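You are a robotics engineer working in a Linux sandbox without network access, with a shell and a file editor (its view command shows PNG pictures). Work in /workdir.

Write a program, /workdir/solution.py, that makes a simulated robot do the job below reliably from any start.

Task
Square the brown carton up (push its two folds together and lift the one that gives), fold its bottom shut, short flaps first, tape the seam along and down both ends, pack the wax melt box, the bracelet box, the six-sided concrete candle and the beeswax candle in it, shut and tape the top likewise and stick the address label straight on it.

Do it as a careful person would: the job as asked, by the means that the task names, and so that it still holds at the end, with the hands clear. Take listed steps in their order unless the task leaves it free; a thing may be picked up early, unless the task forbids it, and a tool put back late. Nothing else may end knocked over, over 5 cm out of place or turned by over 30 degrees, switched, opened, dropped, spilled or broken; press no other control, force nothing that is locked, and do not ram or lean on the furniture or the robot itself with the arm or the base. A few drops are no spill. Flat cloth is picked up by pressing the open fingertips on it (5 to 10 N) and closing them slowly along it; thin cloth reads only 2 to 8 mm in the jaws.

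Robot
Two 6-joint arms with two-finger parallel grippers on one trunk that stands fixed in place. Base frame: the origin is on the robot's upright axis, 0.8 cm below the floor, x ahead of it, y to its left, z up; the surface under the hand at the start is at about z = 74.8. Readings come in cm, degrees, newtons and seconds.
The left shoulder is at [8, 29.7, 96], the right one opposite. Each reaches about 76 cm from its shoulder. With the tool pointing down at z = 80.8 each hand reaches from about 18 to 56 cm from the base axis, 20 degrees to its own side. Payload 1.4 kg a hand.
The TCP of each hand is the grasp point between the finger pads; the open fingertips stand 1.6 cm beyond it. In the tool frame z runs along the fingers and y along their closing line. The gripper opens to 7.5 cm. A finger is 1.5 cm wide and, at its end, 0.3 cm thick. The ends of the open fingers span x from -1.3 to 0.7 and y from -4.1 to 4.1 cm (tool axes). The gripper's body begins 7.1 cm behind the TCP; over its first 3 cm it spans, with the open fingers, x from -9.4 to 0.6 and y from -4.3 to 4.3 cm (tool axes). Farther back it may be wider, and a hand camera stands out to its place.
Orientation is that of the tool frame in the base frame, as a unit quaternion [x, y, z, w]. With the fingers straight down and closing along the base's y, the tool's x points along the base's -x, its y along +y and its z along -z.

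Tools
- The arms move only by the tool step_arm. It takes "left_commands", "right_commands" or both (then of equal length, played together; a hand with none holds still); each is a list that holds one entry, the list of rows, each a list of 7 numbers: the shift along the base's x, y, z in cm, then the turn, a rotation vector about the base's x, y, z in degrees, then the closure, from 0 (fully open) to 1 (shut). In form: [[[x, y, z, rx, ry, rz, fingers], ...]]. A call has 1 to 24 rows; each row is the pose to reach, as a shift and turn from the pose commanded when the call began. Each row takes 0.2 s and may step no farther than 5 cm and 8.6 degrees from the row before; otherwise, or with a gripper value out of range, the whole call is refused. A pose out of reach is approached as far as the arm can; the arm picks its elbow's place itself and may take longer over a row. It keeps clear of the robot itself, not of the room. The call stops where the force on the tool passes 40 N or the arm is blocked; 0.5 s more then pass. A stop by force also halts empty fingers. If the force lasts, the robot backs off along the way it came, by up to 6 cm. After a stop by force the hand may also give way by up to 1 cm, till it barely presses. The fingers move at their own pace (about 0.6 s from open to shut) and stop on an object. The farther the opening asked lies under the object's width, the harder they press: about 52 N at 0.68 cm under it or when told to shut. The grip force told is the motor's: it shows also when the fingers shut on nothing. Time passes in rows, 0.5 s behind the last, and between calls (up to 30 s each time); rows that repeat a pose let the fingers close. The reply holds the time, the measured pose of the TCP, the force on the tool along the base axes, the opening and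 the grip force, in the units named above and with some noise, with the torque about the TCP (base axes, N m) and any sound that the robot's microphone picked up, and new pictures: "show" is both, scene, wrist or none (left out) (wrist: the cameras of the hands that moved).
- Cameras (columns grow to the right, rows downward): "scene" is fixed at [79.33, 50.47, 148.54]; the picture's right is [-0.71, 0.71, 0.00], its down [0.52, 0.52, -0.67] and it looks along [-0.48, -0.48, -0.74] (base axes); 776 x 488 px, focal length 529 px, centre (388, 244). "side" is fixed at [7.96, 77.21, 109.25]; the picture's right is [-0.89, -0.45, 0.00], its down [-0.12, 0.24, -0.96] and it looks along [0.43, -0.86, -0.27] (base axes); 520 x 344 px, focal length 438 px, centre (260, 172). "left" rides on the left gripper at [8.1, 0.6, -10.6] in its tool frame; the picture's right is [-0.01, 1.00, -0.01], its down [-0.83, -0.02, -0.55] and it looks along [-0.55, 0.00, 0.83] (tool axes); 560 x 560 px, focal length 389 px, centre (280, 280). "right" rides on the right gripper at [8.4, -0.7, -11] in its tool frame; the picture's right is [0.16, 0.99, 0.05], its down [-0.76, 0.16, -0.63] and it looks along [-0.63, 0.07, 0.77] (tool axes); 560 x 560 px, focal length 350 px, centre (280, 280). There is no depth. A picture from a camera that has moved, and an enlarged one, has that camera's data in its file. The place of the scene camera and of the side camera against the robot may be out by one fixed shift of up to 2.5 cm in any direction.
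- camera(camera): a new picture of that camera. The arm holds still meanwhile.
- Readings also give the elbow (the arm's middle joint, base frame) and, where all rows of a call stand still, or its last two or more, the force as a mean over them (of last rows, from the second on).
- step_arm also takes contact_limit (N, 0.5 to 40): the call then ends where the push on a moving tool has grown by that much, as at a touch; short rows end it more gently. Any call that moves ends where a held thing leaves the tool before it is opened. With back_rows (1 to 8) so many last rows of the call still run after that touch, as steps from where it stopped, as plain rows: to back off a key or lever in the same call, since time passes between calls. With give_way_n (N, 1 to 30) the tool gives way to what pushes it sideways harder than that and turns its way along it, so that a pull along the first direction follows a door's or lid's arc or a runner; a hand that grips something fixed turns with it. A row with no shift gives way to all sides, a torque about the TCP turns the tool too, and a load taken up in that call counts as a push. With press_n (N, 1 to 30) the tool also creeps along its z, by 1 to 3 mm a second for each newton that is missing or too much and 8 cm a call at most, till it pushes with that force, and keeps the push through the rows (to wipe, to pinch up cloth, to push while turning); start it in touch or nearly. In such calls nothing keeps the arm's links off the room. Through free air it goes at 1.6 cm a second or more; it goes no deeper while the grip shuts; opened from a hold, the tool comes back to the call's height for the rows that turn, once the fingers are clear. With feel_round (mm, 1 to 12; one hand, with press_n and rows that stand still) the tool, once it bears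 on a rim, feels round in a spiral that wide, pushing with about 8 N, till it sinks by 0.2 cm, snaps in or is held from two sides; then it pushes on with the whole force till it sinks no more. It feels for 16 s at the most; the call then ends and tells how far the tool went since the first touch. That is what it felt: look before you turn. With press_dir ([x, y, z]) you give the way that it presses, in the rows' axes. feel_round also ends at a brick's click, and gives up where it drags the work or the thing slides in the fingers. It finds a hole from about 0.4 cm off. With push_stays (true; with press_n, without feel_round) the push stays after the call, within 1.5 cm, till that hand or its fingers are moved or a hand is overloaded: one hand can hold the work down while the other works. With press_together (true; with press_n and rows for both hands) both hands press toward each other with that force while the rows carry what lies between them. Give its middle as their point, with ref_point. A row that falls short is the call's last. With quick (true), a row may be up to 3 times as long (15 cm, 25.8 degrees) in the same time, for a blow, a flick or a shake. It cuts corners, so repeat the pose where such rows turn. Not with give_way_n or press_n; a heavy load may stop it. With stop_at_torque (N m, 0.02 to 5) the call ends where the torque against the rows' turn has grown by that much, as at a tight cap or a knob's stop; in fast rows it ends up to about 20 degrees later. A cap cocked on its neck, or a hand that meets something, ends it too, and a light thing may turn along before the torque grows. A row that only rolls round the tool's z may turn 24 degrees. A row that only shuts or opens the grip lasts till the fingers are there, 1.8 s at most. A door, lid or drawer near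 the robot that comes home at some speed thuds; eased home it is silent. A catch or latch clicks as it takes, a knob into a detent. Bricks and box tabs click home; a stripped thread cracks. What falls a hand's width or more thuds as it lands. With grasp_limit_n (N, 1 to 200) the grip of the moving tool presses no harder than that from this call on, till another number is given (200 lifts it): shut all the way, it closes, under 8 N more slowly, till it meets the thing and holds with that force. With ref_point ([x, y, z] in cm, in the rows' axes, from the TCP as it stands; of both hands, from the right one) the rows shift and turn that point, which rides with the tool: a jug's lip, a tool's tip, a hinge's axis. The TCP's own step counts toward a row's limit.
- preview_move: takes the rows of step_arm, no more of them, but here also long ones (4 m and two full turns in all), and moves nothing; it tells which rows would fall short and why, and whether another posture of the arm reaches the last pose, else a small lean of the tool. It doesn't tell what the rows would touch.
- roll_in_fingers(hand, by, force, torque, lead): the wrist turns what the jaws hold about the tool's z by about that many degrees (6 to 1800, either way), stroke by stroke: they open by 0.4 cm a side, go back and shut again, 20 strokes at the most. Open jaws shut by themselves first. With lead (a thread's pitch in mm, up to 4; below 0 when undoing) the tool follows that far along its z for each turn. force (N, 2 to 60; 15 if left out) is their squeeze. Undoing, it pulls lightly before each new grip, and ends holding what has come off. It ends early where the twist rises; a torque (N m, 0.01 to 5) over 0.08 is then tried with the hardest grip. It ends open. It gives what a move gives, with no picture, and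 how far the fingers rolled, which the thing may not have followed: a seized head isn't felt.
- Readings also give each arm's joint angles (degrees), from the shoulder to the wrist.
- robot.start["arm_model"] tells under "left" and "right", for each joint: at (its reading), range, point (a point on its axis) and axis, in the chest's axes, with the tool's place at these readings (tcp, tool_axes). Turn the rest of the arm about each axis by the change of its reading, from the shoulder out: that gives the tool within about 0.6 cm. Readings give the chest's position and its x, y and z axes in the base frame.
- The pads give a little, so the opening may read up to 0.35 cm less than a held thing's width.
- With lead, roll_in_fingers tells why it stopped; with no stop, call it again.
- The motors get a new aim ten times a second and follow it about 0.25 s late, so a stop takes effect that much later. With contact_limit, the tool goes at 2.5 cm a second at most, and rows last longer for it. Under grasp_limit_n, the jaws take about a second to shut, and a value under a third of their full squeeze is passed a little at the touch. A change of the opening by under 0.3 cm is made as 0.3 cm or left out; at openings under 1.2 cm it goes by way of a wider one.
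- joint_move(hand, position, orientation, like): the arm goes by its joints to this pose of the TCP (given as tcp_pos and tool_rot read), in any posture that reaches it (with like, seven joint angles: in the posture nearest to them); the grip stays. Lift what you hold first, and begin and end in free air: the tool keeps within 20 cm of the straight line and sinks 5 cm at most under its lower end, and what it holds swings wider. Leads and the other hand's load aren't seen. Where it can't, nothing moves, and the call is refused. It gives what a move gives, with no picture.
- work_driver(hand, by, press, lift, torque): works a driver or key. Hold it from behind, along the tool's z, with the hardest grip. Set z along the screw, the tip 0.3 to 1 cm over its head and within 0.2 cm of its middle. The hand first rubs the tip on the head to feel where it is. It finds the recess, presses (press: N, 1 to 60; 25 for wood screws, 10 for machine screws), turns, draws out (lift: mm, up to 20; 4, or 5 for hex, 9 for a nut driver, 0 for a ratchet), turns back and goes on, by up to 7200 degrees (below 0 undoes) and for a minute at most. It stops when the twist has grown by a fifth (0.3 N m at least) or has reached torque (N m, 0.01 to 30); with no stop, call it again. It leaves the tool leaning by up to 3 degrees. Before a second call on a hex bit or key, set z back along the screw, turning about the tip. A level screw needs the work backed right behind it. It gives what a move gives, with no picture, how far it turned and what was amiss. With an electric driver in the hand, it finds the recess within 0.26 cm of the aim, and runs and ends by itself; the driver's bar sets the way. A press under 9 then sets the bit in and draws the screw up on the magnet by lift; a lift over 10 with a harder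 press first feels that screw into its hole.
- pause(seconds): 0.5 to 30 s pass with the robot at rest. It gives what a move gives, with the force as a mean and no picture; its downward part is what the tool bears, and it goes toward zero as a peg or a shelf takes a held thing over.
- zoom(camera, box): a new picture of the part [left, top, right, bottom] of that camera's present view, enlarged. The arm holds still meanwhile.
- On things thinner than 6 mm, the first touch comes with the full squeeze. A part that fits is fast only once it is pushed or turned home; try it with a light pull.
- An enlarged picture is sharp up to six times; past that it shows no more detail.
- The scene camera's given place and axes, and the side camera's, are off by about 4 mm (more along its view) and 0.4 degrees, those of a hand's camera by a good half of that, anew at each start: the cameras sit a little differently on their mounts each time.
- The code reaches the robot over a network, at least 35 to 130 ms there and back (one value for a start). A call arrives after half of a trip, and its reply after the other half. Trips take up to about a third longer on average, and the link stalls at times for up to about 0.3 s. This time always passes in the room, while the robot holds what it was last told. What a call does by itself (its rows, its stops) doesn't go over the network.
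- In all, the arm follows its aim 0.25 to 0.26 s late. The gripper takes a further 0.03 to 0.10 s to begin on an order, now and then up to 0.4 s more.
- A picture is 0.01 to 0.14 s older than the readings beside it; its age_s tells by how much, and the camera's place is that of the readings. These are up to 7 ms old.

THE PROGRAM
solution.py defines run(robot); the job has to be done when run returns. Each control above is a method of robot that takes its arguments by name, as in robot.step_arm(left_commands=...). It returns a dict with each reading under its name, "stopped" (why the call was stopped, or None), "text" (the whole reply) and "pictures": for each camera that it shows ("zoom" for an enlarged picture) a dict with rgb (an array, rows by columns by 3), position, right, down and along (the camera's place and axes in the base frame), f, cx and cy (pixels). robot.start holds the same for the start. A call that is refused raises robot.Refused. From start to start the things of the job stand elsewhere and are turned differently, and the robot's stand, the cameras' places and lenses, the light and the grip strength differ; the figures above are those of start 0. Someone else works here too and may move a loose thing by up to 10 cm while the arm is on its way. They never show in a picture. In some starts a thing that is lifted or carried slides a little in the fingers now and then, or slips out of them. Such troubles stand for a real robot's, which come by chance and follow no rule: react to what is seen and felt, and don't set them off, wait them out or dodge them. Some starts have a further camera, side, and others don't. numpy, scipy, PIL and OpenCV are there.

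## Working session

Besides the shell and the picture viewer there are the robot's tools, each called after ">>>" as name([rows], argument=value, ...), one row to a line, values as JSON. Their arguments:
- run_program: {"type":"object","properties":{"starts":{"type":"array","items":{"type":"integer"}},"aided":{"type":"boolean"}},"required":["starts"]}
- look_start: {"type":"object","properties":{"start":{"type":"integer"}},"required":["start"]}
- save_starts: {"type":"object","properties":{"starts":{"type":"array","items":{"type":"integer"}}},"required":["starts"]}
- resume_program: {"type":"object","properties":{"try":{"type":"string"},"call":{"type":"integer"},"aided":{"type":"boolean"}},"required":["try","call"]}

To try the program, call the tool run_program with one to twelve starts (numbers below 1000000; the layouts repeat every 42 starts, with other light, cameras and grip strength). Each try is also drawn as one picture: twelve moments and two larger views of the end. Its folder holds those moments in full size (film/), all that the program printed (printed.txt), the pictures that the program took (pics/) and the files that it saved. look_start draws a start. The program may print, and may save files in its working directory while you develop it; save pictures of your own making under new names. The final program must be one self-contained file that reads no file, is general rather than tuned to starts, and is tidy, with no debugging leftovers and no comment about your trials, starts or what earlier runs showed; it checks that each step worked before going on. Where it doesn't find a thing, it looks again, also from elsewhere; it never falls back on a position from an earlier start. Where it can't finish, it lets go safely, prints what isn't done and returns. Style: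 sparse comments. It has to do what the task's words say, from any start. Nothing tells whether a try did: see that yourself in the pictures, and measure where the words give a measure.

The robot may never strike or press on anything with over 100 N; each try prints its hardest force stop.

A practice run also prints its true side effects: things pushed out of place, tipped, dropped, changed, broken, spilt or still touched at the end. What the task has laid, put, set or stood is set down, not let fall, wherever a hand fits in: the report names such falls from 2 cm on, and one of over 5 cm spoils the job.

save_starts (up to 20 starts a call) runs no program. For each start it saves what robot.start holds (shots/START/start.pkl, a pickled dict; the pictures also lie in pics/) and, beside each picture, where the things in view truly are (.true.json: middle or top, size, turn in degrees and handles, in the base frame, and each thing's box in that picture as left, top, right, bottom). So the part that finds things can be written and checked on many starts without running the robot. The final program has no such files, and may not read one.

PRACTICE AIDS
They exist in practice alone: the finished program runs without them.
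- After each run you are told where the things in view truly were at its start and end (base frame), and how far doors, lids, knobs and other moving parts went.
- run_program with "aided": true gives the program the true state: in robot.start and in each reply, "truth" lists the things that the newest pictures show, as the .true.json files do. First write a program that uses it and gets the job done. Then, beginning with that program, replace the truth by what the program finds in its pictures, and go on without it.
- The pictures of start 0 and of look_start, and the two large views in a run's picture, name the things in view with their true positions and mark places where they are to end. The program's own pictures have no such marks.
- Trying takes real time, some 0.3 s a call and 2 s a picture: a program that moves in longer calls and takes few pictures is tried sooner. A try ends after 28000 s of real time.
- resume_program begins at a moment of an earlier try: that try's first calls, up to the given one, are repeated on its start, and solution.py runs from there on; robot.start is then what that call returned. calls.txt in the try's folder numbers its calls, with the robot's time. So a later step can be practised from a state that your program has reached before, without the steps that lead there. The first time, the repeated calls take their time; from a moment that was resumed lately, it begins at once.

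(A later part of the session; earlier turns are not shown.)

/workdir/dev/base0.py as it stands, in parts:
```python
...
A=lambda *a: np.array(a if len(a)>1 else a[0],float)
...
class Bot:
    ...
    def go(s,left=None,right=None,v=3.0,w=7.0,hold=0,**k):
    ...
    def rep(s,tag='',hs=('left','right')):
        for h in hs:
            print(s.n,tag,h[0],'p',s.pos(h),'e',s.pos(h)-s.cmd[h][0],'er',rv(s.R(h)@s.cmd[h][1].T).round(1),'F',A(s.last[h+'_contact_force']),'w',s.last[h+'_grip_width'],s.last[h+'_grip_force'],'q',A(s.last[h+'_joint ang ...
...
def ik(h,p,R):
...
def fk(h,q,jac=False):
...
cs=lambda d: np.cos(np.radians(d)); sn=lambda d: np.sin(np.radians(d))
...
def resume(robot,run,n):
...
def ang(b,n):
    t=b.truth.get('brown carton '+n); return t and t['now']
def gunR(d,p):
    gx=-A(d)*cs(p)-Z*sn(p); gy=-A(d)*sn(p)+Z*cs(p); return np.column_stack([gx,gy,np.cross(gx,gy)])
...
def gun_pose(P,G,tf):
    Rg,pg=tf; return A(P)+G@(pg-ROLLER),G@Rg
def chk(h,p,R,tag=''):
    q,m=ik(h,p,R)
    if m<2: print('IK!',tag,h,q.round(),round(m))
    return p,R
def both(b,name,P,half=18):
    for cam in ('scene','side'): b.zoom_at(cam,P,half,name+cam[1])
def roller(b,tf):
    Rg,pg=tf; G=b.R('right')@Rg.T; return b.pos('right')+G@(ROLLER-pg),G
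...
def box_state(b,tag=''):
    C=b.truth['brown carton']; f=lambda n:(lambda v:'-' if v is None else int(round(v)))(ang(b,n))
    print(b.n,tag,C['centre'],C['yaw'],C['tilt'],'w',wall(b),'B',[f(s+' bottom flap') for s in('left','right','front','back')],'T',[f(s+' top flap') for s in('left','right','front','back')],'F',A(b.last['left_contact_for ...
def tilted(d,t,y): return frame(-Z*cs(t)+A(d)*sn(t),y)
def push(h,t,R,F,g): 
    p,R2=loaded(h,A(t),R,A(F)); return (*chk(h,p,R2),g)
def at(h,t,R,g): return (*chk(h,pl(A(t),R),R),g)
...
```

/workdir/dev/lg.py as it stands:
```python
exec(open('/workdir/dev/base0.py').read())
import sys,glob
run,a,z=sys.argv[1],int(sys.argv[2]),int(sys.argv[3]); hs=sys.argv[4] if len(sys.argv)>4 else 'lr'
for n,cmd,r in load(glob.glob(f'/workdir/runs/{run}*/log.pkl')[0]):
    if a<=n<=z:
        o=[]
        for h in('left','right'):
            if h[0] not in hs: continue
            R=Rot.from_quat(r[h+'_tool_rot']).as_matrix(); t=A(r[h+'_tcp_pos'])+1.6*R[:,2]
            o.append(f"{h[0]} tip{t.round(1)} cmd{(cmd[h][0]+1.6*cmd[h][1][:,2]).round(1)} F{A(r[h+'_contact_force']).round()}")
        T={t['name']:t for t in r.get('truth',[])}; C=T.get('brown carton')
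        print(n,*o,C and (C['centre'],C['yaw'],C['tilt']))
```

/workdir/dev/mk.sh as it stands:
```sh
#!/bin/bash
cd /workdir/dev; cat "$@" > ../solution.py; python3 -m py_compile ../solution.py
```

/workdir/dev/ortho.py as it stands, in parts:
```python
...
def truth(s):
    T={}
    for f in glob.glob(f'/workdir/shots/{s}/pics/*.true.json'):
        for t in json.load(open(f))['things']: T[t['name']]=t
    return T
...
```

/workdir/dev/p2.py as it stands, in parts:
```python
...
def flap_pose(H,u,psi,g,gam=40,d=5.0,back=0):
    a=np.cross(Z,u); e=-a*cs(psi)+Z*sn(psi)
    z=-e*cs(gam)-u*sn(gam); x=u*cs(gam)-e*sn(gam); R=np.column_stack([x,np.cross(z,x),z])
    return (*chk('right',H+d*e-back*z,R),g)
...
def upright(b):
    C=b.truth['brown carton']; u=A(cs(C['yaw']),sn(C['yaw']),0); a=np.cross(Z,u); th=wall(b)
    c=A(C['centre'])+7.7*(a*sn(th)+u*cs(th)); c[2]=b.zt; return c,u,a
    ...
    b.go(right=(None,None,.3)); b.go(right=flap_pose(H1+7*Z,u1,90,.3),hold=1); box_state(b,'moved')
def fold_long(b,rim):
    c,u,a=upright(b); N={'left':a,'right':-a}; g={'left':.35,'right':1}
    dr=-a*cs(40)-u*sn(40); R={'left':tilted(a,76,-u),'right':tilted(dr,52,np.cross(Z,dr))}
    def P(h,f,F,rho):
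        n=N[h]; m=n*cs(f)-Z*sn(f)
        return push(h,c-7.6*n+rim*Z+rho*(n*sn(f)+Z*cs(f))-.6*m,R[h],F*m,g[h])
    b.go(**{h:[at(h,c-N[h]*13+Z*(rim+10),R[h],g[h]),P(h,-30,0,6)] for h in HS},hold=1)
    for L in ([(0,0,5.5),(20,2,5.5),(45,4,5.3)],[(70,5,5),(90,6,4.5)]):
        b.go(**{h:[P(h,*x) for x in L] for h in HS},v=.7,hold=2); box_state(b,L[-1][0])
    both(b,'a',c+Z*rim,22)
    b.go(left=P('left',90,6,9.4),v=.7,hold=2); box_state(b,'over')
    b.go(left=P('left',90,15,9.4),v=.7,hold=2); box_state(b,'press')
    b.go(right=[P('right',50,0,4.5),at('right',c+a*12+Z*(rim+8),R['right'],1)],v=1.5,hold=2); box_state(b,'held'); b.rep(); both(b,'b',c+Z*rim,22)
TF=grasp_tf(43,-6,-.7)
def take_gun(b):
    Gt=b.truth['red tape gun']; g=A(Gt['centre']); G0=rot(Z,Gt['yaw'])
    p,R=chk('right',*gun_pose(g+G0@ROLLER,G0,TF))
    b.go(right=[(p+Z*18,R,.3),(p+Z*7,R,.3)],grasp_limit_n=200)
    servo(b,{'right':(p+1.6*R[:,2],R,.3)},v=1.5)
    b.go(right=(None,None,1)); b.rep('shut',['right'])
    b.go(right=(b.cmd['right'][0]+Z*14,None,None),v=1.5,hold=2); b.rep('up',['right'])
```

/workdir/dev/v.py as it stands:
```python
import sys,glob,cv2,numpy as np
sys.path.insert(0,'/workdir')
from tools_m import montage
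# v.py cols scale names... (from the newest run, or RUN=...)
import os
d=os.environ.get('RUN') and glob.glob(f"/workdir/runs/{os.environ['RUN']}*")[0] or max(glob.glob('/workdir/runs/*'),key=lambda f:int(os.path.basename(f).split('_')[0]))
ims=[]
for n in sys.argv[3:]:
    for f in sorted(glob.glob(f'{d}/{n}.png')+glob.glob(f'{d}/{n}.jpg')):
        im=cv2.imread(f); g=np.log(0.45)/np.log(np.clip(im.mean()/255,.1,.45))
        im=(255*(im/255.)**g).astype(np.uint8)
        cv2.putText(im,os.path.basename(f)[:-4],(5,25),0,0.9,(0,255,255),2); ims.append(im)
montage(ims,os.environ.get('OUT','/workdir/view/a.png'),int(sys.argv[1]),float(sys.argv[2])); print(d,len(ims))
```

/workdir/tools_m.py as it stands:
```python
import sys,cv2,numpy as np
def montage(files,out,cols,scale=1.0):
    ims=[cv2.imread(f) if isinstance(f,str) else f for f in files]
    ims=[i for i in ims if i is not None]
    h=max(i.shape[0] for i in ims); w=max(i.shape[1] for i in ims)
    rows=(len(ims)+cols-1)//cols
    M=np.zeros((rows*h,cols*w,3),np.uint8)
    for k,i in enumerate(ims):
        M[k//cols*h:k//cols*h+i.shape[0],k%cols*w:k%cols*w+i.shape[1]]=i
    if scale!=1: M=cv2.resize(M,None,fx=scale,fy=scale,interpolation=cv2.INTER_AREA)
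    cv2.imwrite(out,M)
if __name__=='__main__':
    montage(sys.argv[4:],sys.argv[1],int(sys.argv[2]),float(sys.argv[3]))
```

>>> resume_program(try="031_start0", call=66, aided=true)

```text
start 0: the program ran to its end; ended at 276 s after 26 calls; force stops 0; side effects: parcel carton right bottom is still touched; parcel tape gun is still touched; parcel carton front bottom is still touched; picture: runs/032_start0/film.png
truly, at the start (base frame, cm): brown carton middle [42.5, 2.2, 75.0], turned -105.0 degrees; wax melt box middle [27.2, 27.2, 76.1], turned -126.0 degrees; brown carton inside top [37.9, 3.4, 82.6], turned -105.0 degrees; bracelet box middle [52.2, 29.0, 76.2], turned 141.0 degrees; six-sided concrete candle middle [38.9, 31.5, 77.0], turned 159.0 degrees; beeswax candle middle [33.1, 36.9, 78.6], turned -90.0 degrees; address label middle [43.3, -48.4, 82.3], turned -105.0 degrees; brown carton back bottom flap middle [29.7, -9.9, 75.9], turned to 0.0 degrees (shut 90.0, open 0.0); brown carton right bottom flap middle [29.3, -12.9, 75.2], turned to -0.0 degrees (shut 90.0, open 0.0); brown carton back wall middle [38.6, -12.3, 75.9], turned to 178.0 degrees (shut 90.0, open 0.0); brown carton front bottom flap middle [33.7, 4.5, 75.0], turned to 0.0 degrees (shut 90.0, open 0.0); brown carton left bottom flap middle [34.8, 7.4, 75.6], turned to 0.0 degrees (shut 90.0, open 0.0); brown carton left wall middle [43.3, 5.1, 75.6], turned to 2.0 degrees (shut 90.0, open 0.0); brown carton back top flap middle [47.4, -14.7, 75.9], turned to 0.0 degrees (shut 90.0, open 0.0); brown carton front top flap middle [51.3, -0.2, 75.0], turned to 0.0 degrees (shut 90.0, open 0.0); brown carton left top flap middle [51.7, 2.8, 75.6], turned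 to 0.0 degrees (shut 90.0, open 0.0)
truly, at the end (base frame, cm): brown carton middle [34.4, 12.0, 87.7], turned -137.0 degrees; wax melt box middle [27.2, 27.2, 76.1], turned -126.0 degrees; brown carton inside top [39.6, 6.4, 92.4], turned -137.0 degrees; bracelet box middle [52.8, 29.5, 76.2], turned 143.0 degrees; six-sided concrete candle middle [38.9, 31.5, 77.0], turned 159.0 degrees; beeswax candle middle [33.1, 36.9, 78.6], turned -90.0 degrees; address label middle [43.3, -48.4, 82.3], turned -105.0 degrees; brown carton back bottom flap middle [44.6, 1.1, 96.8], turned to 6.9 degrees (shut 90.0, open 0.0); brown carton front bottom flap middle [37.0, 9.2, 92.9], turned to 90.7 degrees (shut 90.0, open 0.0); brown carton right bottom flap middle [34.6, 1.7, 92.1], turned to 97.0 degrees (shut 90.0, open 0.0); brown carton back wall middle [44.9, 0.8, 87.7], turned to 89.8 degrees (shut 90.0, open 0.0); brown carton left bottom flap middle [44.7, 11.1, 92.2], turned to 95.5 degrees (shut 90.0, open 0.0); red tape gun middle [43.1, -15.6, 107.0], turned 36.0 degrees; brown carton right wall middle [31.9, -0.9, 87.7], turned to 90.2 degrees (shut 90.0, open 0.0); brown carton left wall middle [47.4, 13.7, 87.7], turned to 90.2 degrees (shut 90.0, open 0.0); brown carton back top flap middle [44.9, 0.9, 78.5], turned to 1.1 degrees (shut 90.0, open 0.0)
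truly, parts that move: brown carton back bottom flap turns from 90 (shut) to 0 (open) degrees: 0 at the start, 0 to 19.8 on the way, 6.9 at the end; brown carton right bottom flap turns from 90 (shut) to 0 (open) degrees: -0 at the start, -0 to 147.5 on the way, 97 at the end; brown carton back wall turns from 90 (shut) to 0 (open) degrees: 178 at the start, 89.7 to 178 on the way, 89.8 at the end; brown carton front bottom flap turns from 90 (shut) to 0 (open) degrees: 0 at the start, 0 to 90.7 on the way, 90.7 at the end; brown carton left bottom flap turns from 90 (shut) to 0 (open) degrees: 0 at the start, 0 to 139.7 on the way, 95.5 at the end; brown carton left wall turns from 90 (shut) to 0 (open) degrees: 2 at the start, 2 to 90.3 on the way, 90.2 at the end; brown carton back top flap turns from 90 (shut) to 0 (open) degrees: 0 at the start, -0.4 to 2.3 on the way, 1.1 at the end; brown carton front top flap turns from 90 (shut) to 0 (open) degrees: 0 at the start, 0 to 4.4 on the way, 4.4 at the end
 -0.  1.] [-9. -5. -6.]
CALL 73
IK!  left [ 22. -43. 151.  -3.  69.  -6.] -1
IK!  left [ 24. -33. 159. -22.  71.  -5.] -9
IK!  right [ 15.  57.  14.  97.  39. -75.] -36
74 !! right hand out of reach, approached as far as the arm can row 8 (row 8: joint 4 at its end (1 is at the shoulder); short by 0.9 cm and 7.0 degrees)
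STOPPED None
IK!  left [ 27. -25. 154. -25.  73.  -4.] -4
IK!  left [ 28. -19. 151. -28.  75.  -4.] -1
IK!  left [ 30. -11. 150. -32.  76.  -4.] 0
75 45 [36.6, 9.6, 87.7] -135.0 90 w 90.2 B [86, 88, 43, 20] T [1, 0, 3, 0] F [-6.  5.  3.] [13. -5.  5.]
IK!  left [ 30.  -5. 150. -36.  77.  -3.] 0
IK!  left [ 30.  -1. 152. -40.  77.  -3.] -2
76 90 [34.2, 12.1, 87.7] -137.0 90 w 90.3 B [90, 90, 90, 7] T [1, 0, 4, 0] F [ 2. -2.  6.] [ 6. -0.  0.]
79 over [34.5, 11.8, 87.7] -137.0 90 w 90.2 B [90, 95, 90, 7] T [1, 0, 4, 2] F [-3.  4.  4.] [5. 0. 2.]
80 press [34.3, 12.0, 87.7] -137.0 90 w 90.2 B [96, 97, 91, 7] T [1, 0, 4, 1] F [-2.  2. 16.] [ 1. -1.  0.]
IK!  right [ 16.  59.  14.  95.  39. -74.] -20
81 !! right hand out of reach, approached as far as the arm can row 9 (row 9: joint 4 at its end (1 is at the shoulder); short by 0.9 cm and 0.0 degrees)
STOPPED None
81 held [34.3, 12.0, 87.7] -137.0 90 w 90.2 B [96, 97, 91, 7] T [1, 0, 4, 1] F [-0.  2. 15.] [2. 2. 0.]
81  l p [41.81  3.8  91.62] e [ 2.87 -1.89  5.2 ] er [ -6.9 -12.6  -1.2] F [-0.4  1.8 15.3] w 4.84 0.0 q [ 32.   9. 143. -44.  78.  -4.]
81  r p [ 51.13  -5.75 101.74] e [0. 0. 0.] er [0. 0. 0.] F [1.7 2.  0.5] w 0.0 37.8 q [ 17.  54.  25.  87.  39. -73.]
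CALL 83
88 shut r p [ 36.37 -37.51  77.14] e [-0.58 -0.16  0.2 ] er [ 1.5 -0.1  0.5] F [-2.7 -1.   5.3] w 2.18 51.8 q [-27.  19. 146. -12.  54. -47.]
89 up r p [ 35.51 -37.45  90.1 ] e [-1.44 -0.1  -0.84] er [ 0.9  2.8 -0.2] F [-0.9  0.  -8.2] w 2.18 51.5 q [-27.  -5. 132.  28.  56. -47.]
CALL 89
90 !! right hand out of reach, approached as far as the arm can row 15 (row 15: joint 4 at its end (1 is at the shoulder); short by 0.8 cm and 2.0 degrees)
STOPPED None
90  l p [41.84  3.81 91.62] e [ 2.9  -1.88  5.2 ] er [ -6.8 -12.7  -1.1] F [-0.1  0.1 14.4] w 4.84 0.1 q [ 32.   9. 143. -44.  79.  -4.]
90  r p [ 38.32 -19.25 107.63] e [0. 0. 0.] er [0. 0. 0.] F [-7.8  1.4 -7.7] w 2.18 51.9 q [-6. 21. 75. 88. 32. -6.]
CALL 92 {'name': 'red tape gun', 'centre': [43.1, -15.6, 107.0], 'size': [30.7, 12.5, 5.8], 'yaw': 36.0, 'tilt': 64, 'foot_top_z': [95.3, 118.6], 'handles': [[36.1, -21.7, 108.7]]} [ 54.13 -10.54  98.04] [50.64 16.62 74.8 ]
```

```bash
cd /workdir; python3 dev/v.py 3 0.6 '?c' '?i'
```

```text
/workdir/runs/032_start0 6
```

View /workdir/view/a.png

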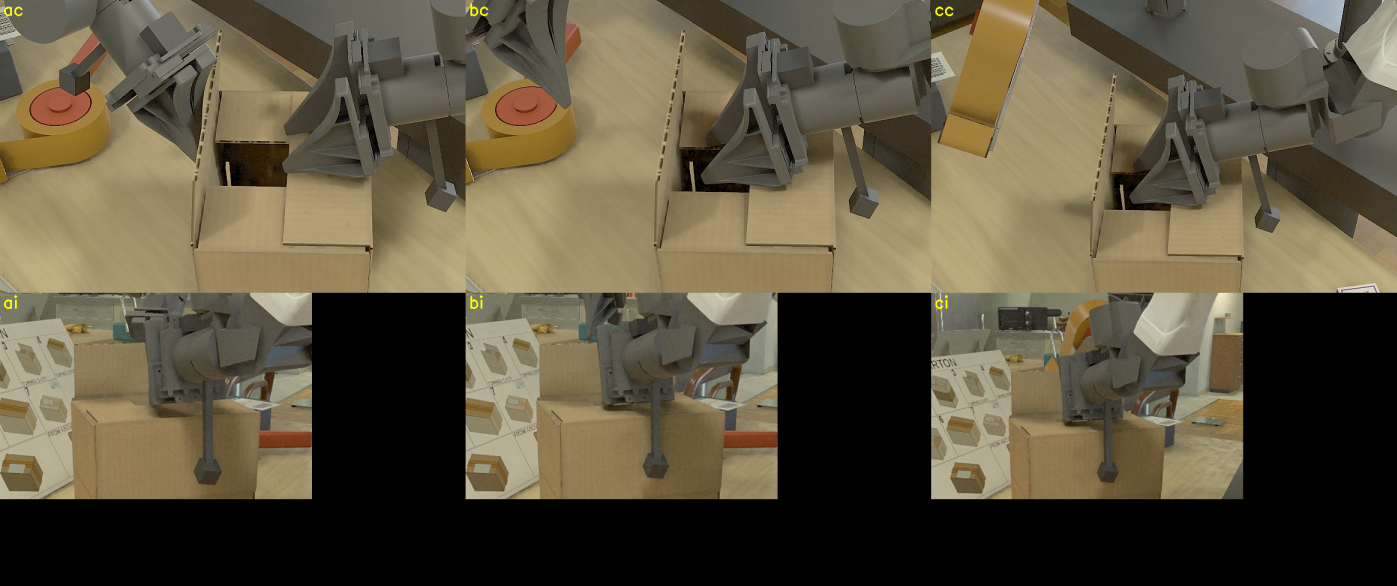

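```bash
cd /workdir; python3 dev/lg.py 032 69 73 r; python3 - <<'E'
s=open('/workdir/dev/p2.py').read()
a=s.index('def fold_long'); z=s.index('TF=')
s=s[:a]+'''def jm(b,h,*poses,**k):
    L=[]; q0=ik(h,*b.cmd[h][:2])[0]
    for p,R,g in poses:
        q1=ik(h,p,R)[0]; n=int(np.abs(q1-q0).max()/6)+1
        L+=[(*fk(h,q0+(q1-q0)*i/n),g) for i in range(1,n)]+[(p,R,g)]; q0=q1
    return b.go(**{h:L},v=4.5,w=8.4,**k)
def fold_long(b,rim):
    c,u,a=upright(b); N={'left':a,'right':-a}; g={'left':.5,'right':1}
    R={'left':tilted(a,76,-u)}; R0=tilted(a,60,-u)
    H=c+7.7*a+rim*Z; R['right']=flap_pose(H,u,110,1,gam=50)[1]
    def P(h,f,F,rho,Rr=None):
        n=N[h]; m=n*cs(f)-Z*sn(f)
        return push(h,c-7.6*n+rim*Z+rho*(n*sn(f)+Z*cs(f))-.6*m,R[h] if Rr is None else Rr,F*m,g[h])
    jm(b,'left',at('left',c-a*13+Z*(rim+9),R0,.5),P('left',-30,0,6,R0))
    b.go(left=[P('left',*x) for x in [(0,0,5.5,R0),(20,1,5.5,R0),(45,3,5.5,R0),(70,4,5.5),(90,5,5.5),(90,10,5.5)]],v=1,hold=2); box_state(b,'near')
    b.go(right=(None,None,.3)); b.go(right=[flap_pose(H+6*Z,u,90,.3,gam=45),P('right',-15,0,10),P('right',-25,0,6)],hold=1); box_state(b,'out')
    for L in ([(0,0,5.5),(20,1,5.5),(45,3,5.3)],[(70,5,5),(90,6,4.5),(90,8,4.5)]):
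        b.go(right=[P('right',*x) for x in L],v=.7,hold=2); box_state(b,L[-1][0])
    both(b,'a',c+Z*rim,22)
    b.go(left=[P('left',90,5,6),P('left',90,5,9.4)],v=.7,hold=2); box_state(b,'over')
    b.go(left=P('left',90,13,9.4),v=.7,hold=2); box_state(b,'press')
    b.go(right=[P('right',50,0,4.5),P('right',-15,0,9)],v=1.5,hold=2); box_state(b,'held'); b.rep(); both(b,'b',c+Z*rim,22)
'''+s[z:]
s=s.replace("b.go(right=[(p+Z*18,R,.3),(p+Z*7,R,.3)],grasp_limit_n=200)","jm(b,'right',(p+Z*18,R,.3),(p+Z*7,R,.3),grasp_limit_n=200)")
open('/workdir/dev/p2.py','w').write(s)
E
cat > dev/e12.py <<'E'
def run(robot):
    b=resume(robot,'032',71); b.zt=74.8
    fold_long(b,18.2); print('CALL',b.n)
    if ang(b,'back bottom flap')<80: return
    b.truth['red tape gun']=dict(centre=[40.4,-32.9,77.7],yaw=29)
    take_gun(b); print('CALL',b.n)
    c,u,a=upright(b)
    G=lambda s,z,p:(*chk('right',*gun_pose(c+s*u+z*Z,gunR(u,p),TF)),1)
    jm(b,'right',(*chk('right',*gun_pose(A(64,-12,102),gunR(-A(cs(20),sn(20),0),35),TF)),1),G(-15,24,40),hold=3); b.rep(); both(b,'c',c+Z*22,25); print('CALL',b.n,b.truth.get('red tape gun'),roller(b,TF)[0],c-15*u)
E
dev/mk.sh base0.py geo.py p1.py p2.py e12.py
```

```text
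69 r tip[48.5 -0.9 96.8] cmd[48.7 -0.7 96.8] F[-2.  0.  2.] ([33.3, -0.4, 87.7], -95.0, 90)
70 r tip[48.6 -0.8 96.7] cmd[48.7 -0.7 96.8] F[6. 2. 5.] ([33.5, -0.6, 87.7], -93.0, 90)
71 r tip[48.4 -0.9 96.7] cmd[49.  -1.  96.8] F[4. 1. 8.] ([37.1, 8.8, 87.7], -134.0, 90)
72 r tip[48.7 -0.9 96.7] cmd[49.  -1.  96.8] F[-7. -4. -3.] ([37.1, 8.8, 87.7], -134.0, 90)
73 r tip[ 49.   -1.  103.8] cmd[ 49.   -1.  103.8] F[-9. -5. -6.] ([37.1, 8.8, 87.7], -134.0, 90)
```

>>> resume_program(try="032_start0", call=71, aided=true)

```text
start 0: the program ran to its end; ended at 265 s after 13 calls; force stops 0; side effects: parcel carton is still touched; parcel carton back bottom is still touched; picture: runs/033_start0/film.png
truly, at the start (base frame, cm): brown carton middle [42.5, 2.2, 75.0], turned -105.0 degrees; wax melt box middle [27.2, 27.2, 76.1], turned -126.0 degrees; brown carton inside top [37.9, 3.4, 82.6], turned -105.0 degrees; bracelet box middle [52.2, 29.0, 76.2], turned 141.0 degrees; six-sided concrete candle middle [38.9, 31.5, 77.0], turned 159.0 degrees; beeswax candle middle [33.1, 36.9, 78.6], turned -90.0 degrees; address label middle [43.3, -48.4, 82.3], turned -105.0 degrees; brown carton back bottom flap middle [29.7, -9.9, 75.9], turned to 0.0 degrees (shut 90.0, open 0.0); brown carton right bottom flap middle [29.3, -12.9, 75.2], turned to -0.0 degrees (shut 90.0, open 0.0); brown carton back wall middle [38.6, -12.3, 75.9], turned to 178.0 degrees (shut 90.0, open 0.0); brown carton front bottom flap middle [33.7, 4.5, 75.0], turned to 0.0 degrees (shut 90.0, open 0.0); brown carton left bottom flap middle [34.8, 7.4, 75.6], turned to 0.0 degrees (shut 90.0, open 0.0); brown carton left wall middle [43.3, 5.1, 75.6], turned to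 2.0 degrees (shut 90.0, open 0.0); brown carton back top flap middle [47.4, -14.7, 75.9], turned to 0.0 degrees (shut 90.0, open 0.0); brown carton front top flap middle [51.3, -0.2, 75.0], turned to 0.0 degrees (shut 90.0, open 0.0); brown carton left top flap middle [51.7, 2.8, 75.6], turned to 0.0 degrees (shut 90.0, open 0.0)
truly, at the end (base frame, cm): brown carton middle [40.3, 5.3, 90.4], turned -134.0 degrees; wax melt box middle [27.2, 27.2, 76.1], turned -126.0 degrees; brown carton inside top [46.0, 0.6, 95.6], turned -134.0 degrees; bracelet box middle [52.8, 29.5, 76.2], turned 143.0 degrees; six-sided concrete candle middle [38.9, 31.5, 77.0], turned 159.0 degrees; beeswax candle middle [33.1, 36.9, 78.6], turned -90.0 degrees; address label middle [43.3, -48.4, 82.3], turned -105.0 degrees; brown carton back bottom flap middle [51.9, -5.2, 100.5], turned to -13.3 degrees (shut 90.0, open 0.0); brown carton front top flap middle [39.9, 4.2, 81.4], turned to -1.5 degrees (shut 90.0, open 0.0); brown carton back wall middle [51.0, -5.7, 91.5], turned to 92.5 degrees (shut 90.0, open 0.0); brown carton right bottom flap middle [41.2, -4.6, 96.7], turned to 88.3 degrees (shut 90.0, open 0.0); brown carton front bottom flap middle [40.7, 6.4, 99.5], turned to 1.4 degrees (shut 90.0, open 0.0); brown carton left bottom flap middle [50.5, 5.5, 95.4], turned to 84.2 degrees (shut 90.0, open 0.0); brown carton right wall middle [38.3, -7.8, 92.2], turned to 87.5 degrees (shut 90.0, open 0.0); brown carton left wall middle [53.0, 7.4, 89.7], turned to 87.5 degrees (shut 90.0, open 0.0); brown carton right top flap middle [38.0, -8.9, 83.5], turned to -0.1 degrees (shut 90.0, open 0.0)
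truly, parts that move: brown carton back bottom flap turns from 90 (shut) to 0 (open) degrees: 0 at the start, -13.3 to 9.6 on the way, -13.3 at the end; brown carton right bottom flap turns from 90 (shut) to 0 (open) degrees: -0 at the start, -0 to 88.6 on the way, 88.3 at the end; brown carton back wall turns from 90 (shut) to 0 (open) degrees: 178 at the start, 87.6 to 178 on the way, 92.5 at the end; brown carton front bottom flap turns from 90 (shut) to 0 (open) degrees: 0 at the start, 0 to 1.4 on the way, 1.4 at the end; brown carton left bottom flap turns from 90 (shut) to 0 (open) degrees: 0 at the start, 0 to 84.3 on the way, 84.2 at the end; brown carton left wall turns from 90 (shut) to 0 (open) degrees: 2 at the start, 2 to 92.4 on the way, 87.5 at the end; brown carton back top flap turns from 90 (shut) to 0 (open) degrees: 0 at the start, 0 to 0.9 on the way, 0.9 at the end; brown carton front top flap turns from 90 (shut) to 0 (open) degrees: 0 at the start, -3.4 to 5.2 on the way, -1.5 at the end
IK!  left [ 30.  -4. 149. -37.  77.  -3.] 1
IK!  left [ 31.   1. 150. -41.  77.  -3.] 0
IK!  left [ 31.   2. 151. -36.  77.  -3.] -1
73 near [39.6, 7.5, 87.7] -135.0 89 w 87.5 B [84, 88, 1, 6] T [1, 0, 0, 1] F [-2.  2.  3.] [-4. -8. -2.]
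75 out [39.8, 7.0, 87.7] -134.0 90 w 87.5 B [84, 88, 1, -2] T [1, 0, 0, 1] F [-1.  1.  2.] [-5. -1. -0.]
76 45 [38.7, 8.7, 87.7] -134.0 90 w 91.2 B [84, 88, 1, -3] T [1, 0, 5, 1] F [-6.  6.  3.] [12. -8.  8.]
77 90 [39.2, 9.4, 87.7] -133.0 90 w 92.4 B [84, 88, 1, -1] T [1, 0, 4, 1] F [-6.  6.  2.] [  2. -12.  28.]
IK!  left [ 31.   2. 149. -41.  78.  -3.] 1
80 over [41.5, 7.6, 87.7] -132.0 91 w 91.7 B [84, 88, 1, 10] T [1, 0, -3, 1] F [-21.  18.  -0.] [ 11. -13.  19.]
81 press [41.3, 7.8, 87.7] -132.0 91 w 91.7 B [84, 88, 1, 9] T [1, 0, -1, 1] F [-9.  8.  3.] [  8. -11.  20.]
82 held [40.3, 5.3, 90.4] -134.0 86 w 87.5 B [84, 88, 1, -13] T [2, 0, -2, 1] F [-4.  4.  0.] [-7. -4. -5.]
82  l p [39.18  5.79 86.58] e [-0.36  0.5  -0.77] er [ 1.4  2.  -0.3] F [-4.5  4.4  0.2] w 3.8 0.1 q [ 32.  10. 142. -30.  78.  -3.]
82  r p [ 50.86  -5.9  102.33] e [ 1.39 -0.79 -0.17] er [-3.2 -3.3 -1.9] F [-6.7 -3.6 -4.8] w 0.38 16.0 q [20. 23. 79. 32. 62. -5.]
CALL 84
```

```bash
cd /workdir; python3 dev/v.py 3 0.6 '?c' '?i'
```

```text
/workdir/runs/033_start0 4
```

View /workdir/view/a.png

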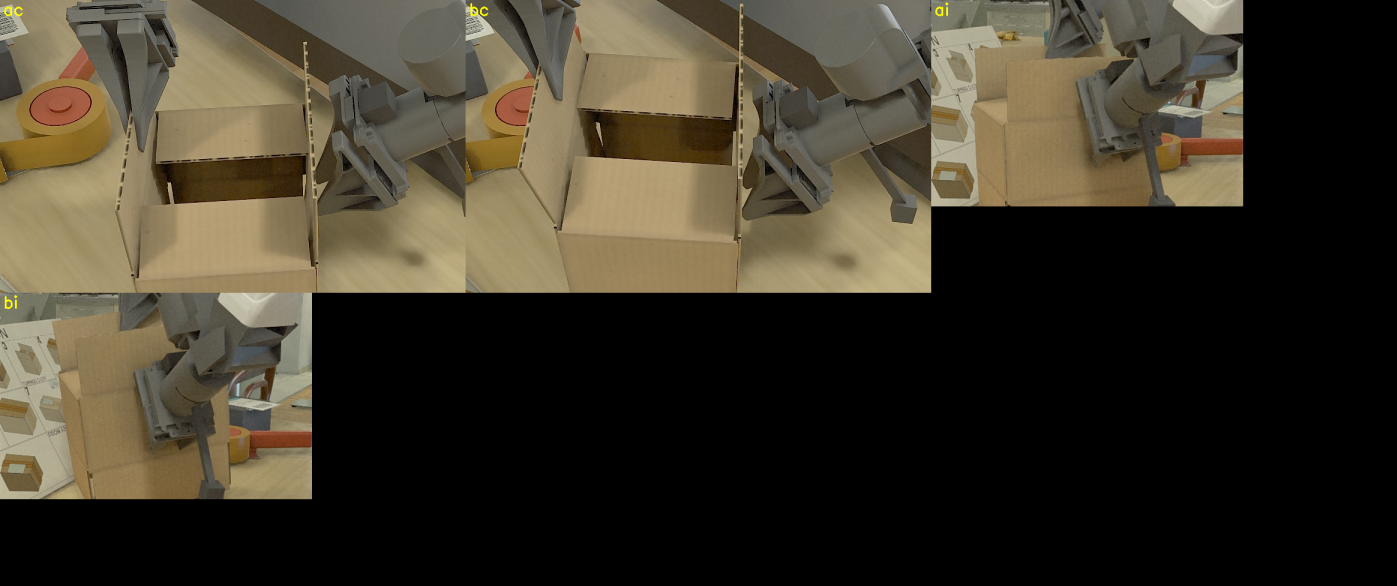

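```bash
cd /workdir; head -8 runs/033_start0/printed.txt | cut -c1-200; python3 dev/lg.py 033 72 74;  python3 dev/lg.py 032 74 76
```

```text
IK!  left [ 30.  -4. 149. -37.  77.  -3.] 1
IK!  left [ 31.   1. 150. -41.  77.  -3.] 0
IK!  left [ 31.   2. 151. -36.  77.  -3.] -1
73 near [39.6, 7.5, 87.7] -135.0 89 w 87.5 B [84, 88, 1, 6] T [1, 0, 0, 1] F [-2.  2.  3.] [-4. -8. -2.]
75 out [39.8, 7.0, 87.7] -134.0 90 w 87.5 B [84, 88, 1, -2] T [1, 0, 0, 1] F [-1.  1.  2.] [-5. -1. -0.]
76 45 [38.7, 8.7, 87.7] -134.0 90 w 91.2 B [84, 88, 1, -3] T [1, 0, 5, 1] F [-6.  6.  3.] [12. -8.  8.]
77 90 [39.2, 9.4, 87.7] -133.0 90 w 92.4 B [84, 88, 1, -1] T [1, 0, 4, 1] F [-6.  6.  2.] [  2. -12.  28.]
IK!  left [ 31.   2. 149. -41.  78.  -3.] 1
72 l tip[34.3 11.2 97.6] cmd[34.5 11.  97.9] F[0. 2. 3.] r tip[48.4 -0.9 96.7] cmd[49.  -1.  96.8] F[3. 2. 8.] ([37.1, 8.8, 87.7], -134.0, 90)
73 l tip[38.5  6.4 88.1] cmd[38.6  6.3 88.3] F[-2.  2.  3.] r tip[50.  -2.2 96.8] cmd[49.  -1.  96.8] F[-4. -8. -2.] ([39.6, 7.5, 87.7], -135.0, 89)
74 l tip[38.6  6.3 88.3] cmd[38.6  6.3 88.3] F[-2.  1.  2.] r tip[49.1 -1.  96.8] cmd[49.  -1.  96.8] F[-2. -3. -1.] ([39.7, 7.4, 87.7], -135.0, 90)
74 l tip[ 33.4  12.5 103.1] cmd[34.5 11.  97.9] F[1. 1. 2.] r tip[ 51.4  -5.1 102.4] cmd[50.5 -4.4 97.9] F[6. 2. 0.] ([37.1, 8.8, 87.7], -134.0, 90)
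75 l tip[39.1  6.3 96.5] cmd[39.1  6.5 96.2] F[-6.  5.  3.] r tip[46.6 -0.1 96.9] cmd[44.6  0.4 96.6] F[13. -5.  5.] ([36.6, 9.6, 87.7], -135.0, 90)
76 l tip[39.8  5.6 92.7] cmd[38.9  6.3 90.4] F[ 2. -2.  6.] r tip[44.2  0.1 92.3] cmd[44.3  0.2 92. ] F[ 6. -0.  0.] ([34.2, 12.1, 87.7], -137.0, 90)
```

```bash
cd /workdir; python3 - <<'E'
s=open('/workdir/dev/p2.py').read()
a=s.index('def fold_long'); z=s.index('TF=')
s=s[:a]+'''def fold_long(b,rim):
    c,u,a=upright(b); H=c+7.7*a+rim*Z; RR=flap_pose(H,u,100,1,gam=50)[1]
    L=lambda s,z,F=0,t=76:push('left',c+(s-7.6)*a+(rim+z)*Z,tilted(a,t,-u),-F*Z,.5)
    Rt=lambda s,z,F=0,g=1:push('right',c-(s-7.6)*a+(rim+z)*Z,RR,-F*Z,g)
    jm(b,'left',L(-5,9,0,60),L(-3.5,5,0,65))
    b.go(left=[L(0,5,0,70),L(3,4.5),L(7,3.5)],v=1,hold=1); box_state(b,'plough')
    b.go(left=[L(7,.6,3),L(6.5,.6,9)],v=1,hold=2); box_state(b,'near')
    b.go(right=(None,None,.3)); b.go(right=flap_pose(H+6*Z,u,90,.3,gam=45),hold=1); box_state(b,'out')
    c,u,a=upright(b)
    b.go(right=[Rt(-4,9.5),Rt(-3.5,4.5)])
    b.go(right=[Rt(0,4.8),Rt(3,4.5),Rt(5.3,3)],v=1,hold=1); box_state(b,'plough')
    b.go(right=[Rt(5,.6,4),Rt(4.5,.6,8)],v=.7,hold=2); box_state(b,'far')
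    both(b,'a',c+Z*rim,22); c,u,a=upright(b)
    b.go(left=[L(6.5,.6,4),L(9.6,.6,4)],v=.7,hold=2); box_state(b,'over')
    b.go(left=L(9.6,.6,12),v=.7,hold=2); box_state(b,'press')
    b.go(right=[Rt(3,3),Rt(-3,9)],v=1.5,hold=2); box_state(b,'held'); b.rep(); both(b,'b',c+Z*rim,22)
'''+s[z:]
open('/workdir/dev/p2.py','w').write(s)
E
dev/mk.sh base0.py geo.py p1.py p2.py e12.py
```

```text
(no output)
```

>>> resume_program(try="032_start0", call=71, aided=true)

```text
start 0: the program ran to its end; ended at 266 s after 15 calls; force stops 0; side effects: parcel carton front bottom is still touched; picture: runs/034_start0/film.png
truly, at the start (base frame, cm): brown carton middle [42.5, 2.2, 75.0], turned -105.0 degrees; wax melt box middle [27.2, 27.2, 76.1], turned -126.0 degrees; brown carton inside top [37.9, 3.4, 82.6], turned -105.0 degrees; bracelet box middle [52.2, 29.0, 76.2], turned 141.0 degrees; six-sided concrete candle middle [38.9, 31.5, 77.0], turned 159.0 degrees; beeswax candle middle [33.1, 36.9, 78.6], turned -90.0 degrees; address label middle [43.3, -48.4, 82.3], turned -105.0 degrees; brown carton back bottom flap middle [29.7, -9.9, 75.9], turned to 0.0 degrees (shut 90.0, open 0.0); brown carton right bottom flap middle [29.3, -12.9, 75.2], turned to -0.0 degrees (shut 90.0, open 0.0); brown carton back wall middle [38.6, -12.3, 75.9], turned to 178.0 degrees (shut 90.0, open 0.0); brown carton front bottom flap middle [33.7, 4.5, 75.0], turned to 0.0 degrees (shut 90.0, open 0.0); brown carton left bottom flap middle [34.8, 7.4, 75.6], turned to 0.0 degrees (shut 90.0, open 0.0); brown carton left wall middle [43.3, 5.1, 75.6], turned to 2.0 degrees (shut 90.0, open 0.0); brown carton back top flap middle [47.4, -14.7, 75.9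], turned to 0.0 degrees (shut 90.0, open 0.0); brown carton front top flap middle [51.3, -0.2, 75.0], turned to 0.0 degrees (shut 90.0, open 0.0); brown carton left top flap middle [51.7, 2.8, 75.6], turned to 0.0 degrees (shut 90.0, open 0.0)
truly, at the end (base frame, cm): brown carton middle [37.9, 8.9, 87.3], turned -136.0 degrees; wax melt box middle [27.2, 27.2, 76.1], turned -126.0 degrees; brown carton inside top [43.2, 3.5, 92.2], turned -136.0 degrees; bracelet box middle [52.8, 29.5, 76.2], turned 143.0 degrees; six-sided concrete candle middle [38.9, 31.5, 77.0], turned 159.0 degrees; beeswax candle middle [33.1, 36.9, 78.6], turned -90.0 degrees; address label middle [43.3, -48.4, 82.3], turned -105.0 degrees; brown carton front bottom flap middle [40.5, 6.3, 92.7], turned to 90.3 degrees (shut 90.0, open 0.0); brown carton right bottom flap middle [38.3, -1.0, 92.4], turned to 90.0 degrees (shut 90.0, open 0.0); brown carton back bottom flap middle [48.4, -1.2, 96.8], turned to 7.9 degrees (shut 90.0, open 0.0); brown carton left bottom flap middle [48.4, 8.3, 92.4], turned to 90.0 degrees (shut 90.0, open 0.0); brown carton back wall middle [49.0, -1.8, 87.7], turned to 87.9 degrees (shut 90.0, open 0.0); brown carton right wall middle [35.8, -3.9, 87.5], turned to 92.1 degrees (shut 90.0, open 0.0); brown carton left wall middle [51.2, 11.0, 87.5], turned to 92.1 degrees (shut 90.0, open 0.0); brown carton front top flap middle [38.9, 7.9, 78.4], turned to 18.6 degrees (shut 90.0, open 0.0); brown carton back top flap middle [49.1, -1.9, 78.5], turned to 0.0 degrees (shut 90.0, open 0.0)
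truly, parts that move: brown carton back bottom flap turns from 90 (shut) to 0 (open) degrees: 0 at the start, 0 to 19.7 on the way, 7.9 at the end; brown carton right bottom flap turns from 90 (shut) to 0 (open) degrees: -0 at the start, -0 to 90 on the way, 90 at the end; brown carton back wall turns from 90 (shut) to 0 (open) degrees: 178 at the start, 87.8 to 178 on the way, 87.9 at the end; brown carton front bottom flap turns from 90 (shut) to 0 (open) degrees: 0 at the start, 0 to 90.3 on the way, 90.3 at the end; brown carton left bottom flap turns from 90 (shut) to 0 (open) degrees: 0 at the start, 0 to 90 on the way, 90 at the end; brown carton left wall turns from 90 (shut) to 0 (open) degrees: 2 at the start, 2 to 92.2 on the way, 92.1 at the end; brown carton back top flap turns from 90 (shut) to 0 (open) degrees: 0 at the start, 0 to 1.2 on the way, 0 at the end; brown carton front top flap turns from 90 (shut) to 0 (open) degrees: 0 at the start, -1.6 to 18.7 on the way, 18.6 at the end
IK!  left [ 29. -13. 150. -32.  76.  -4.] 0
73 plough [40.3, 6.4, 87.7] -138.0 89 w 89.8 B [86, 88, 38, 9] T [1, 0, -2, 1] F [-11.  10.   4.] [ 6. -5.  1.]
IK!  left [ 31.   4. 149. -37.  78.  -3.] 1
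74 near [39.1, 7.7, 87.5] -137.0 89 w 90.1 B [90, 90, 88, 5] T [1, 0, 12, 1] F [0. 1. 7.] [ 3. -1.  2.]
76 out [39.9, 6.9, 87.7] -137.0 90 w 90.2 B [90, 90, 88, 1] T [1, 0, 4, 1] F [ 0. -0.  8.] [ 1. -0. -4.]
78 plough [38.0, 8.9, 87.2] -137.0 86 w 92.2 B [90, 90, 90, 14] T [1, 0, 17, 1] F [-1.  1.  7.] [ 7. -3.  7.]
79 far [38.0, 8.8, 87.3] -136.0 88 w 92.1 B [90, 90, 90, 20] T [1, 0, 19, 1] F [0. 0. 7.] [-7. -7. 28.]
82 over [38.0, 8.8, 87.3] -136.0 89 w 92.1 B [90, 90, 88, 20] T [1, 0, 18, 1] F [-6.  4.  4.] [-6. -8. 27.]
83 press [37.9, 8.9, 87.3] -136.0 88 w 92.1 B [90, 90, 90, 19] T [1, 0, 19, 0] F [ 3. -2. 10.] [-6. -7. 27.]
84 held [37.9, 8.9, 87.3] -136.0 88 w 92.1 B [90, 90, 90, 8] T [1, 0, 19, 0] F [-0. -0. 11.] [-8. -3. -4.]
84  l p [43.51  3.67 92.4 ] e [ 2.51 -1.32  4.53] er [ -5.8 -10.1  -1.2] F [-0.1 -0.2 10.9] w 3.8 0.4 q [ 30.  11. 139. -43.  74.  -5.]
84  r p [ 50.26  -5.24 102.83] e [ 0.07 -0.07 -0.18] er [ 0.1  0.5 -0.7] F [-8.3 -2.6 -4. ] w 0.0 40.3 q [22. 22. 79. 34. 66. -8.]
CALL 86
```

```bash
cd /workdir; python3 dev/v.py 3 0.6 '?c' '?i'
```

```text
/workdir/runs/034_start0 4
```

View /workdir/view/a.png

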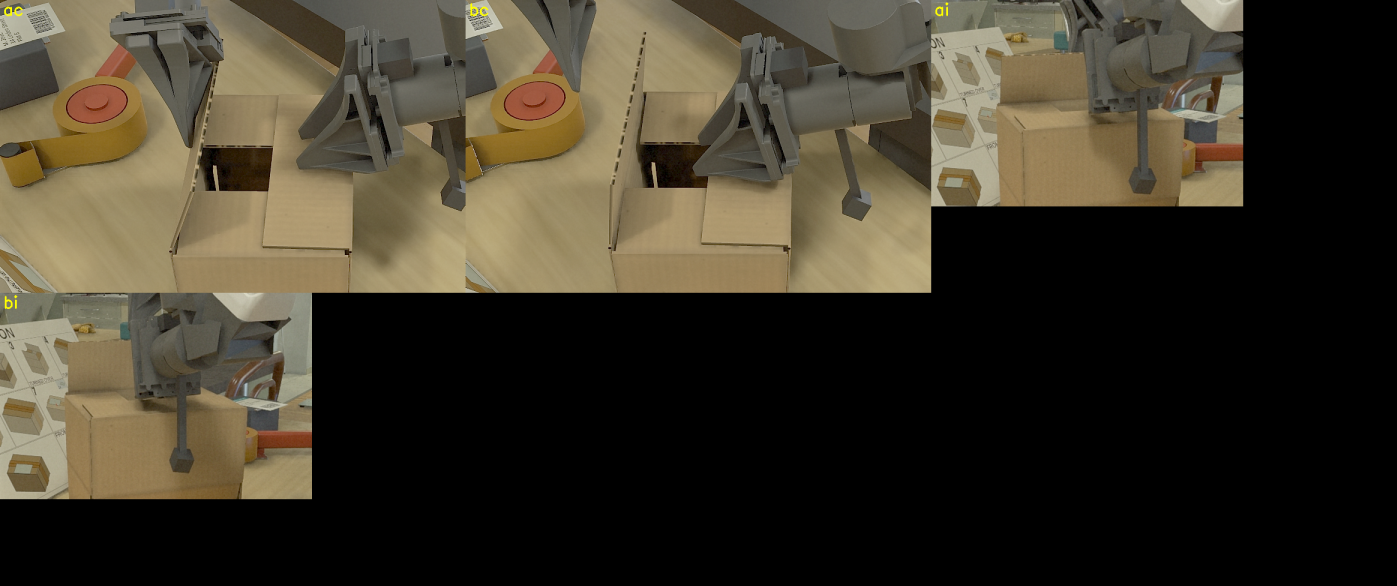

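```bash
cd /workdir; cat > dev/e12.py <<'E'
def run(robot):
    b=resume(robot,'034',77); b.zt=74.8; rim=18.2
    c,u,a=upright(b); H=c+7.7*a+rim*Z; RR=flap_pose(H,u,110,1,gam=50)[1]
    L=lambda s,z,F=0,t=76:push('left',c+(s-7.6)*a+(rim+z)*Z,tilted(a,t,-u),-F*Z,.5)
    Rt=lambda s,z,F=0,Fa=0:push('right',c-(s-7.6)*a+(rim+z)*Z,RR,-F*Z-Fa*a,1)
    for x in ((0,5.5,0,3),(2,5.5,0,7),(4.5,5,0,7)):
        b.go(right=Rt(*x),v=1,hold=1); box_state(b,x)
    for x in ((4.5,4,2,5),(5,2.5,4,3),(5,.6,6),(4.5,.6,8)):
        c,u,a=upright(b); b.go(right=Rt(*x),v=1,hold=1); box_state(b,x)
    both(b,'a',c+Z*rim,22); c,u,a=upright(b)
    b.go(left=[L(6.5,.6,4),L(9.6,.6,4)],v=.7,hold=2); box_state(b,'over'); c,u,a=upright(b)
    b.go(left=L(9.6,.6,12),v=.7,hold=2); box_state(b,'press')
    b.go(right=[Rt(3,3),Rt(-3,9)],v=1.5,hold=2); box_state(b,'held'); both(b,'b',c+Z*rim,22); print('CALL',b.n)
    if ang(b,'back bottom flap')<80: return
    b.truth['red tape gun']=dict(centre=[40.4,-32.9,77.7],yaw=29)
    take_gun(b); print('CALL',b.n)
    c,u,a=upright(b)
    G=lambda s,z,p:(*chk('right',*gun_pose(c+s*u+z*Z,gunR(u,p),TF)),1)
    jm(b,'right',(*chk('right',*gun_pose(A(64,-12,102),gunR(-A(cs(20),sn(20),0),35),TF)),1),G(-15,24,36),hold=3); b.rep(); both(b,'c',c+Z*22,25); print('CALL',b.n,b.truth.get('red tape gun'),roller(b,TF)[0],c-15*u)
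E
dev/mk.sh base0.py geo.py p1.py p2.py e12.py
```

```text
(no output)
```

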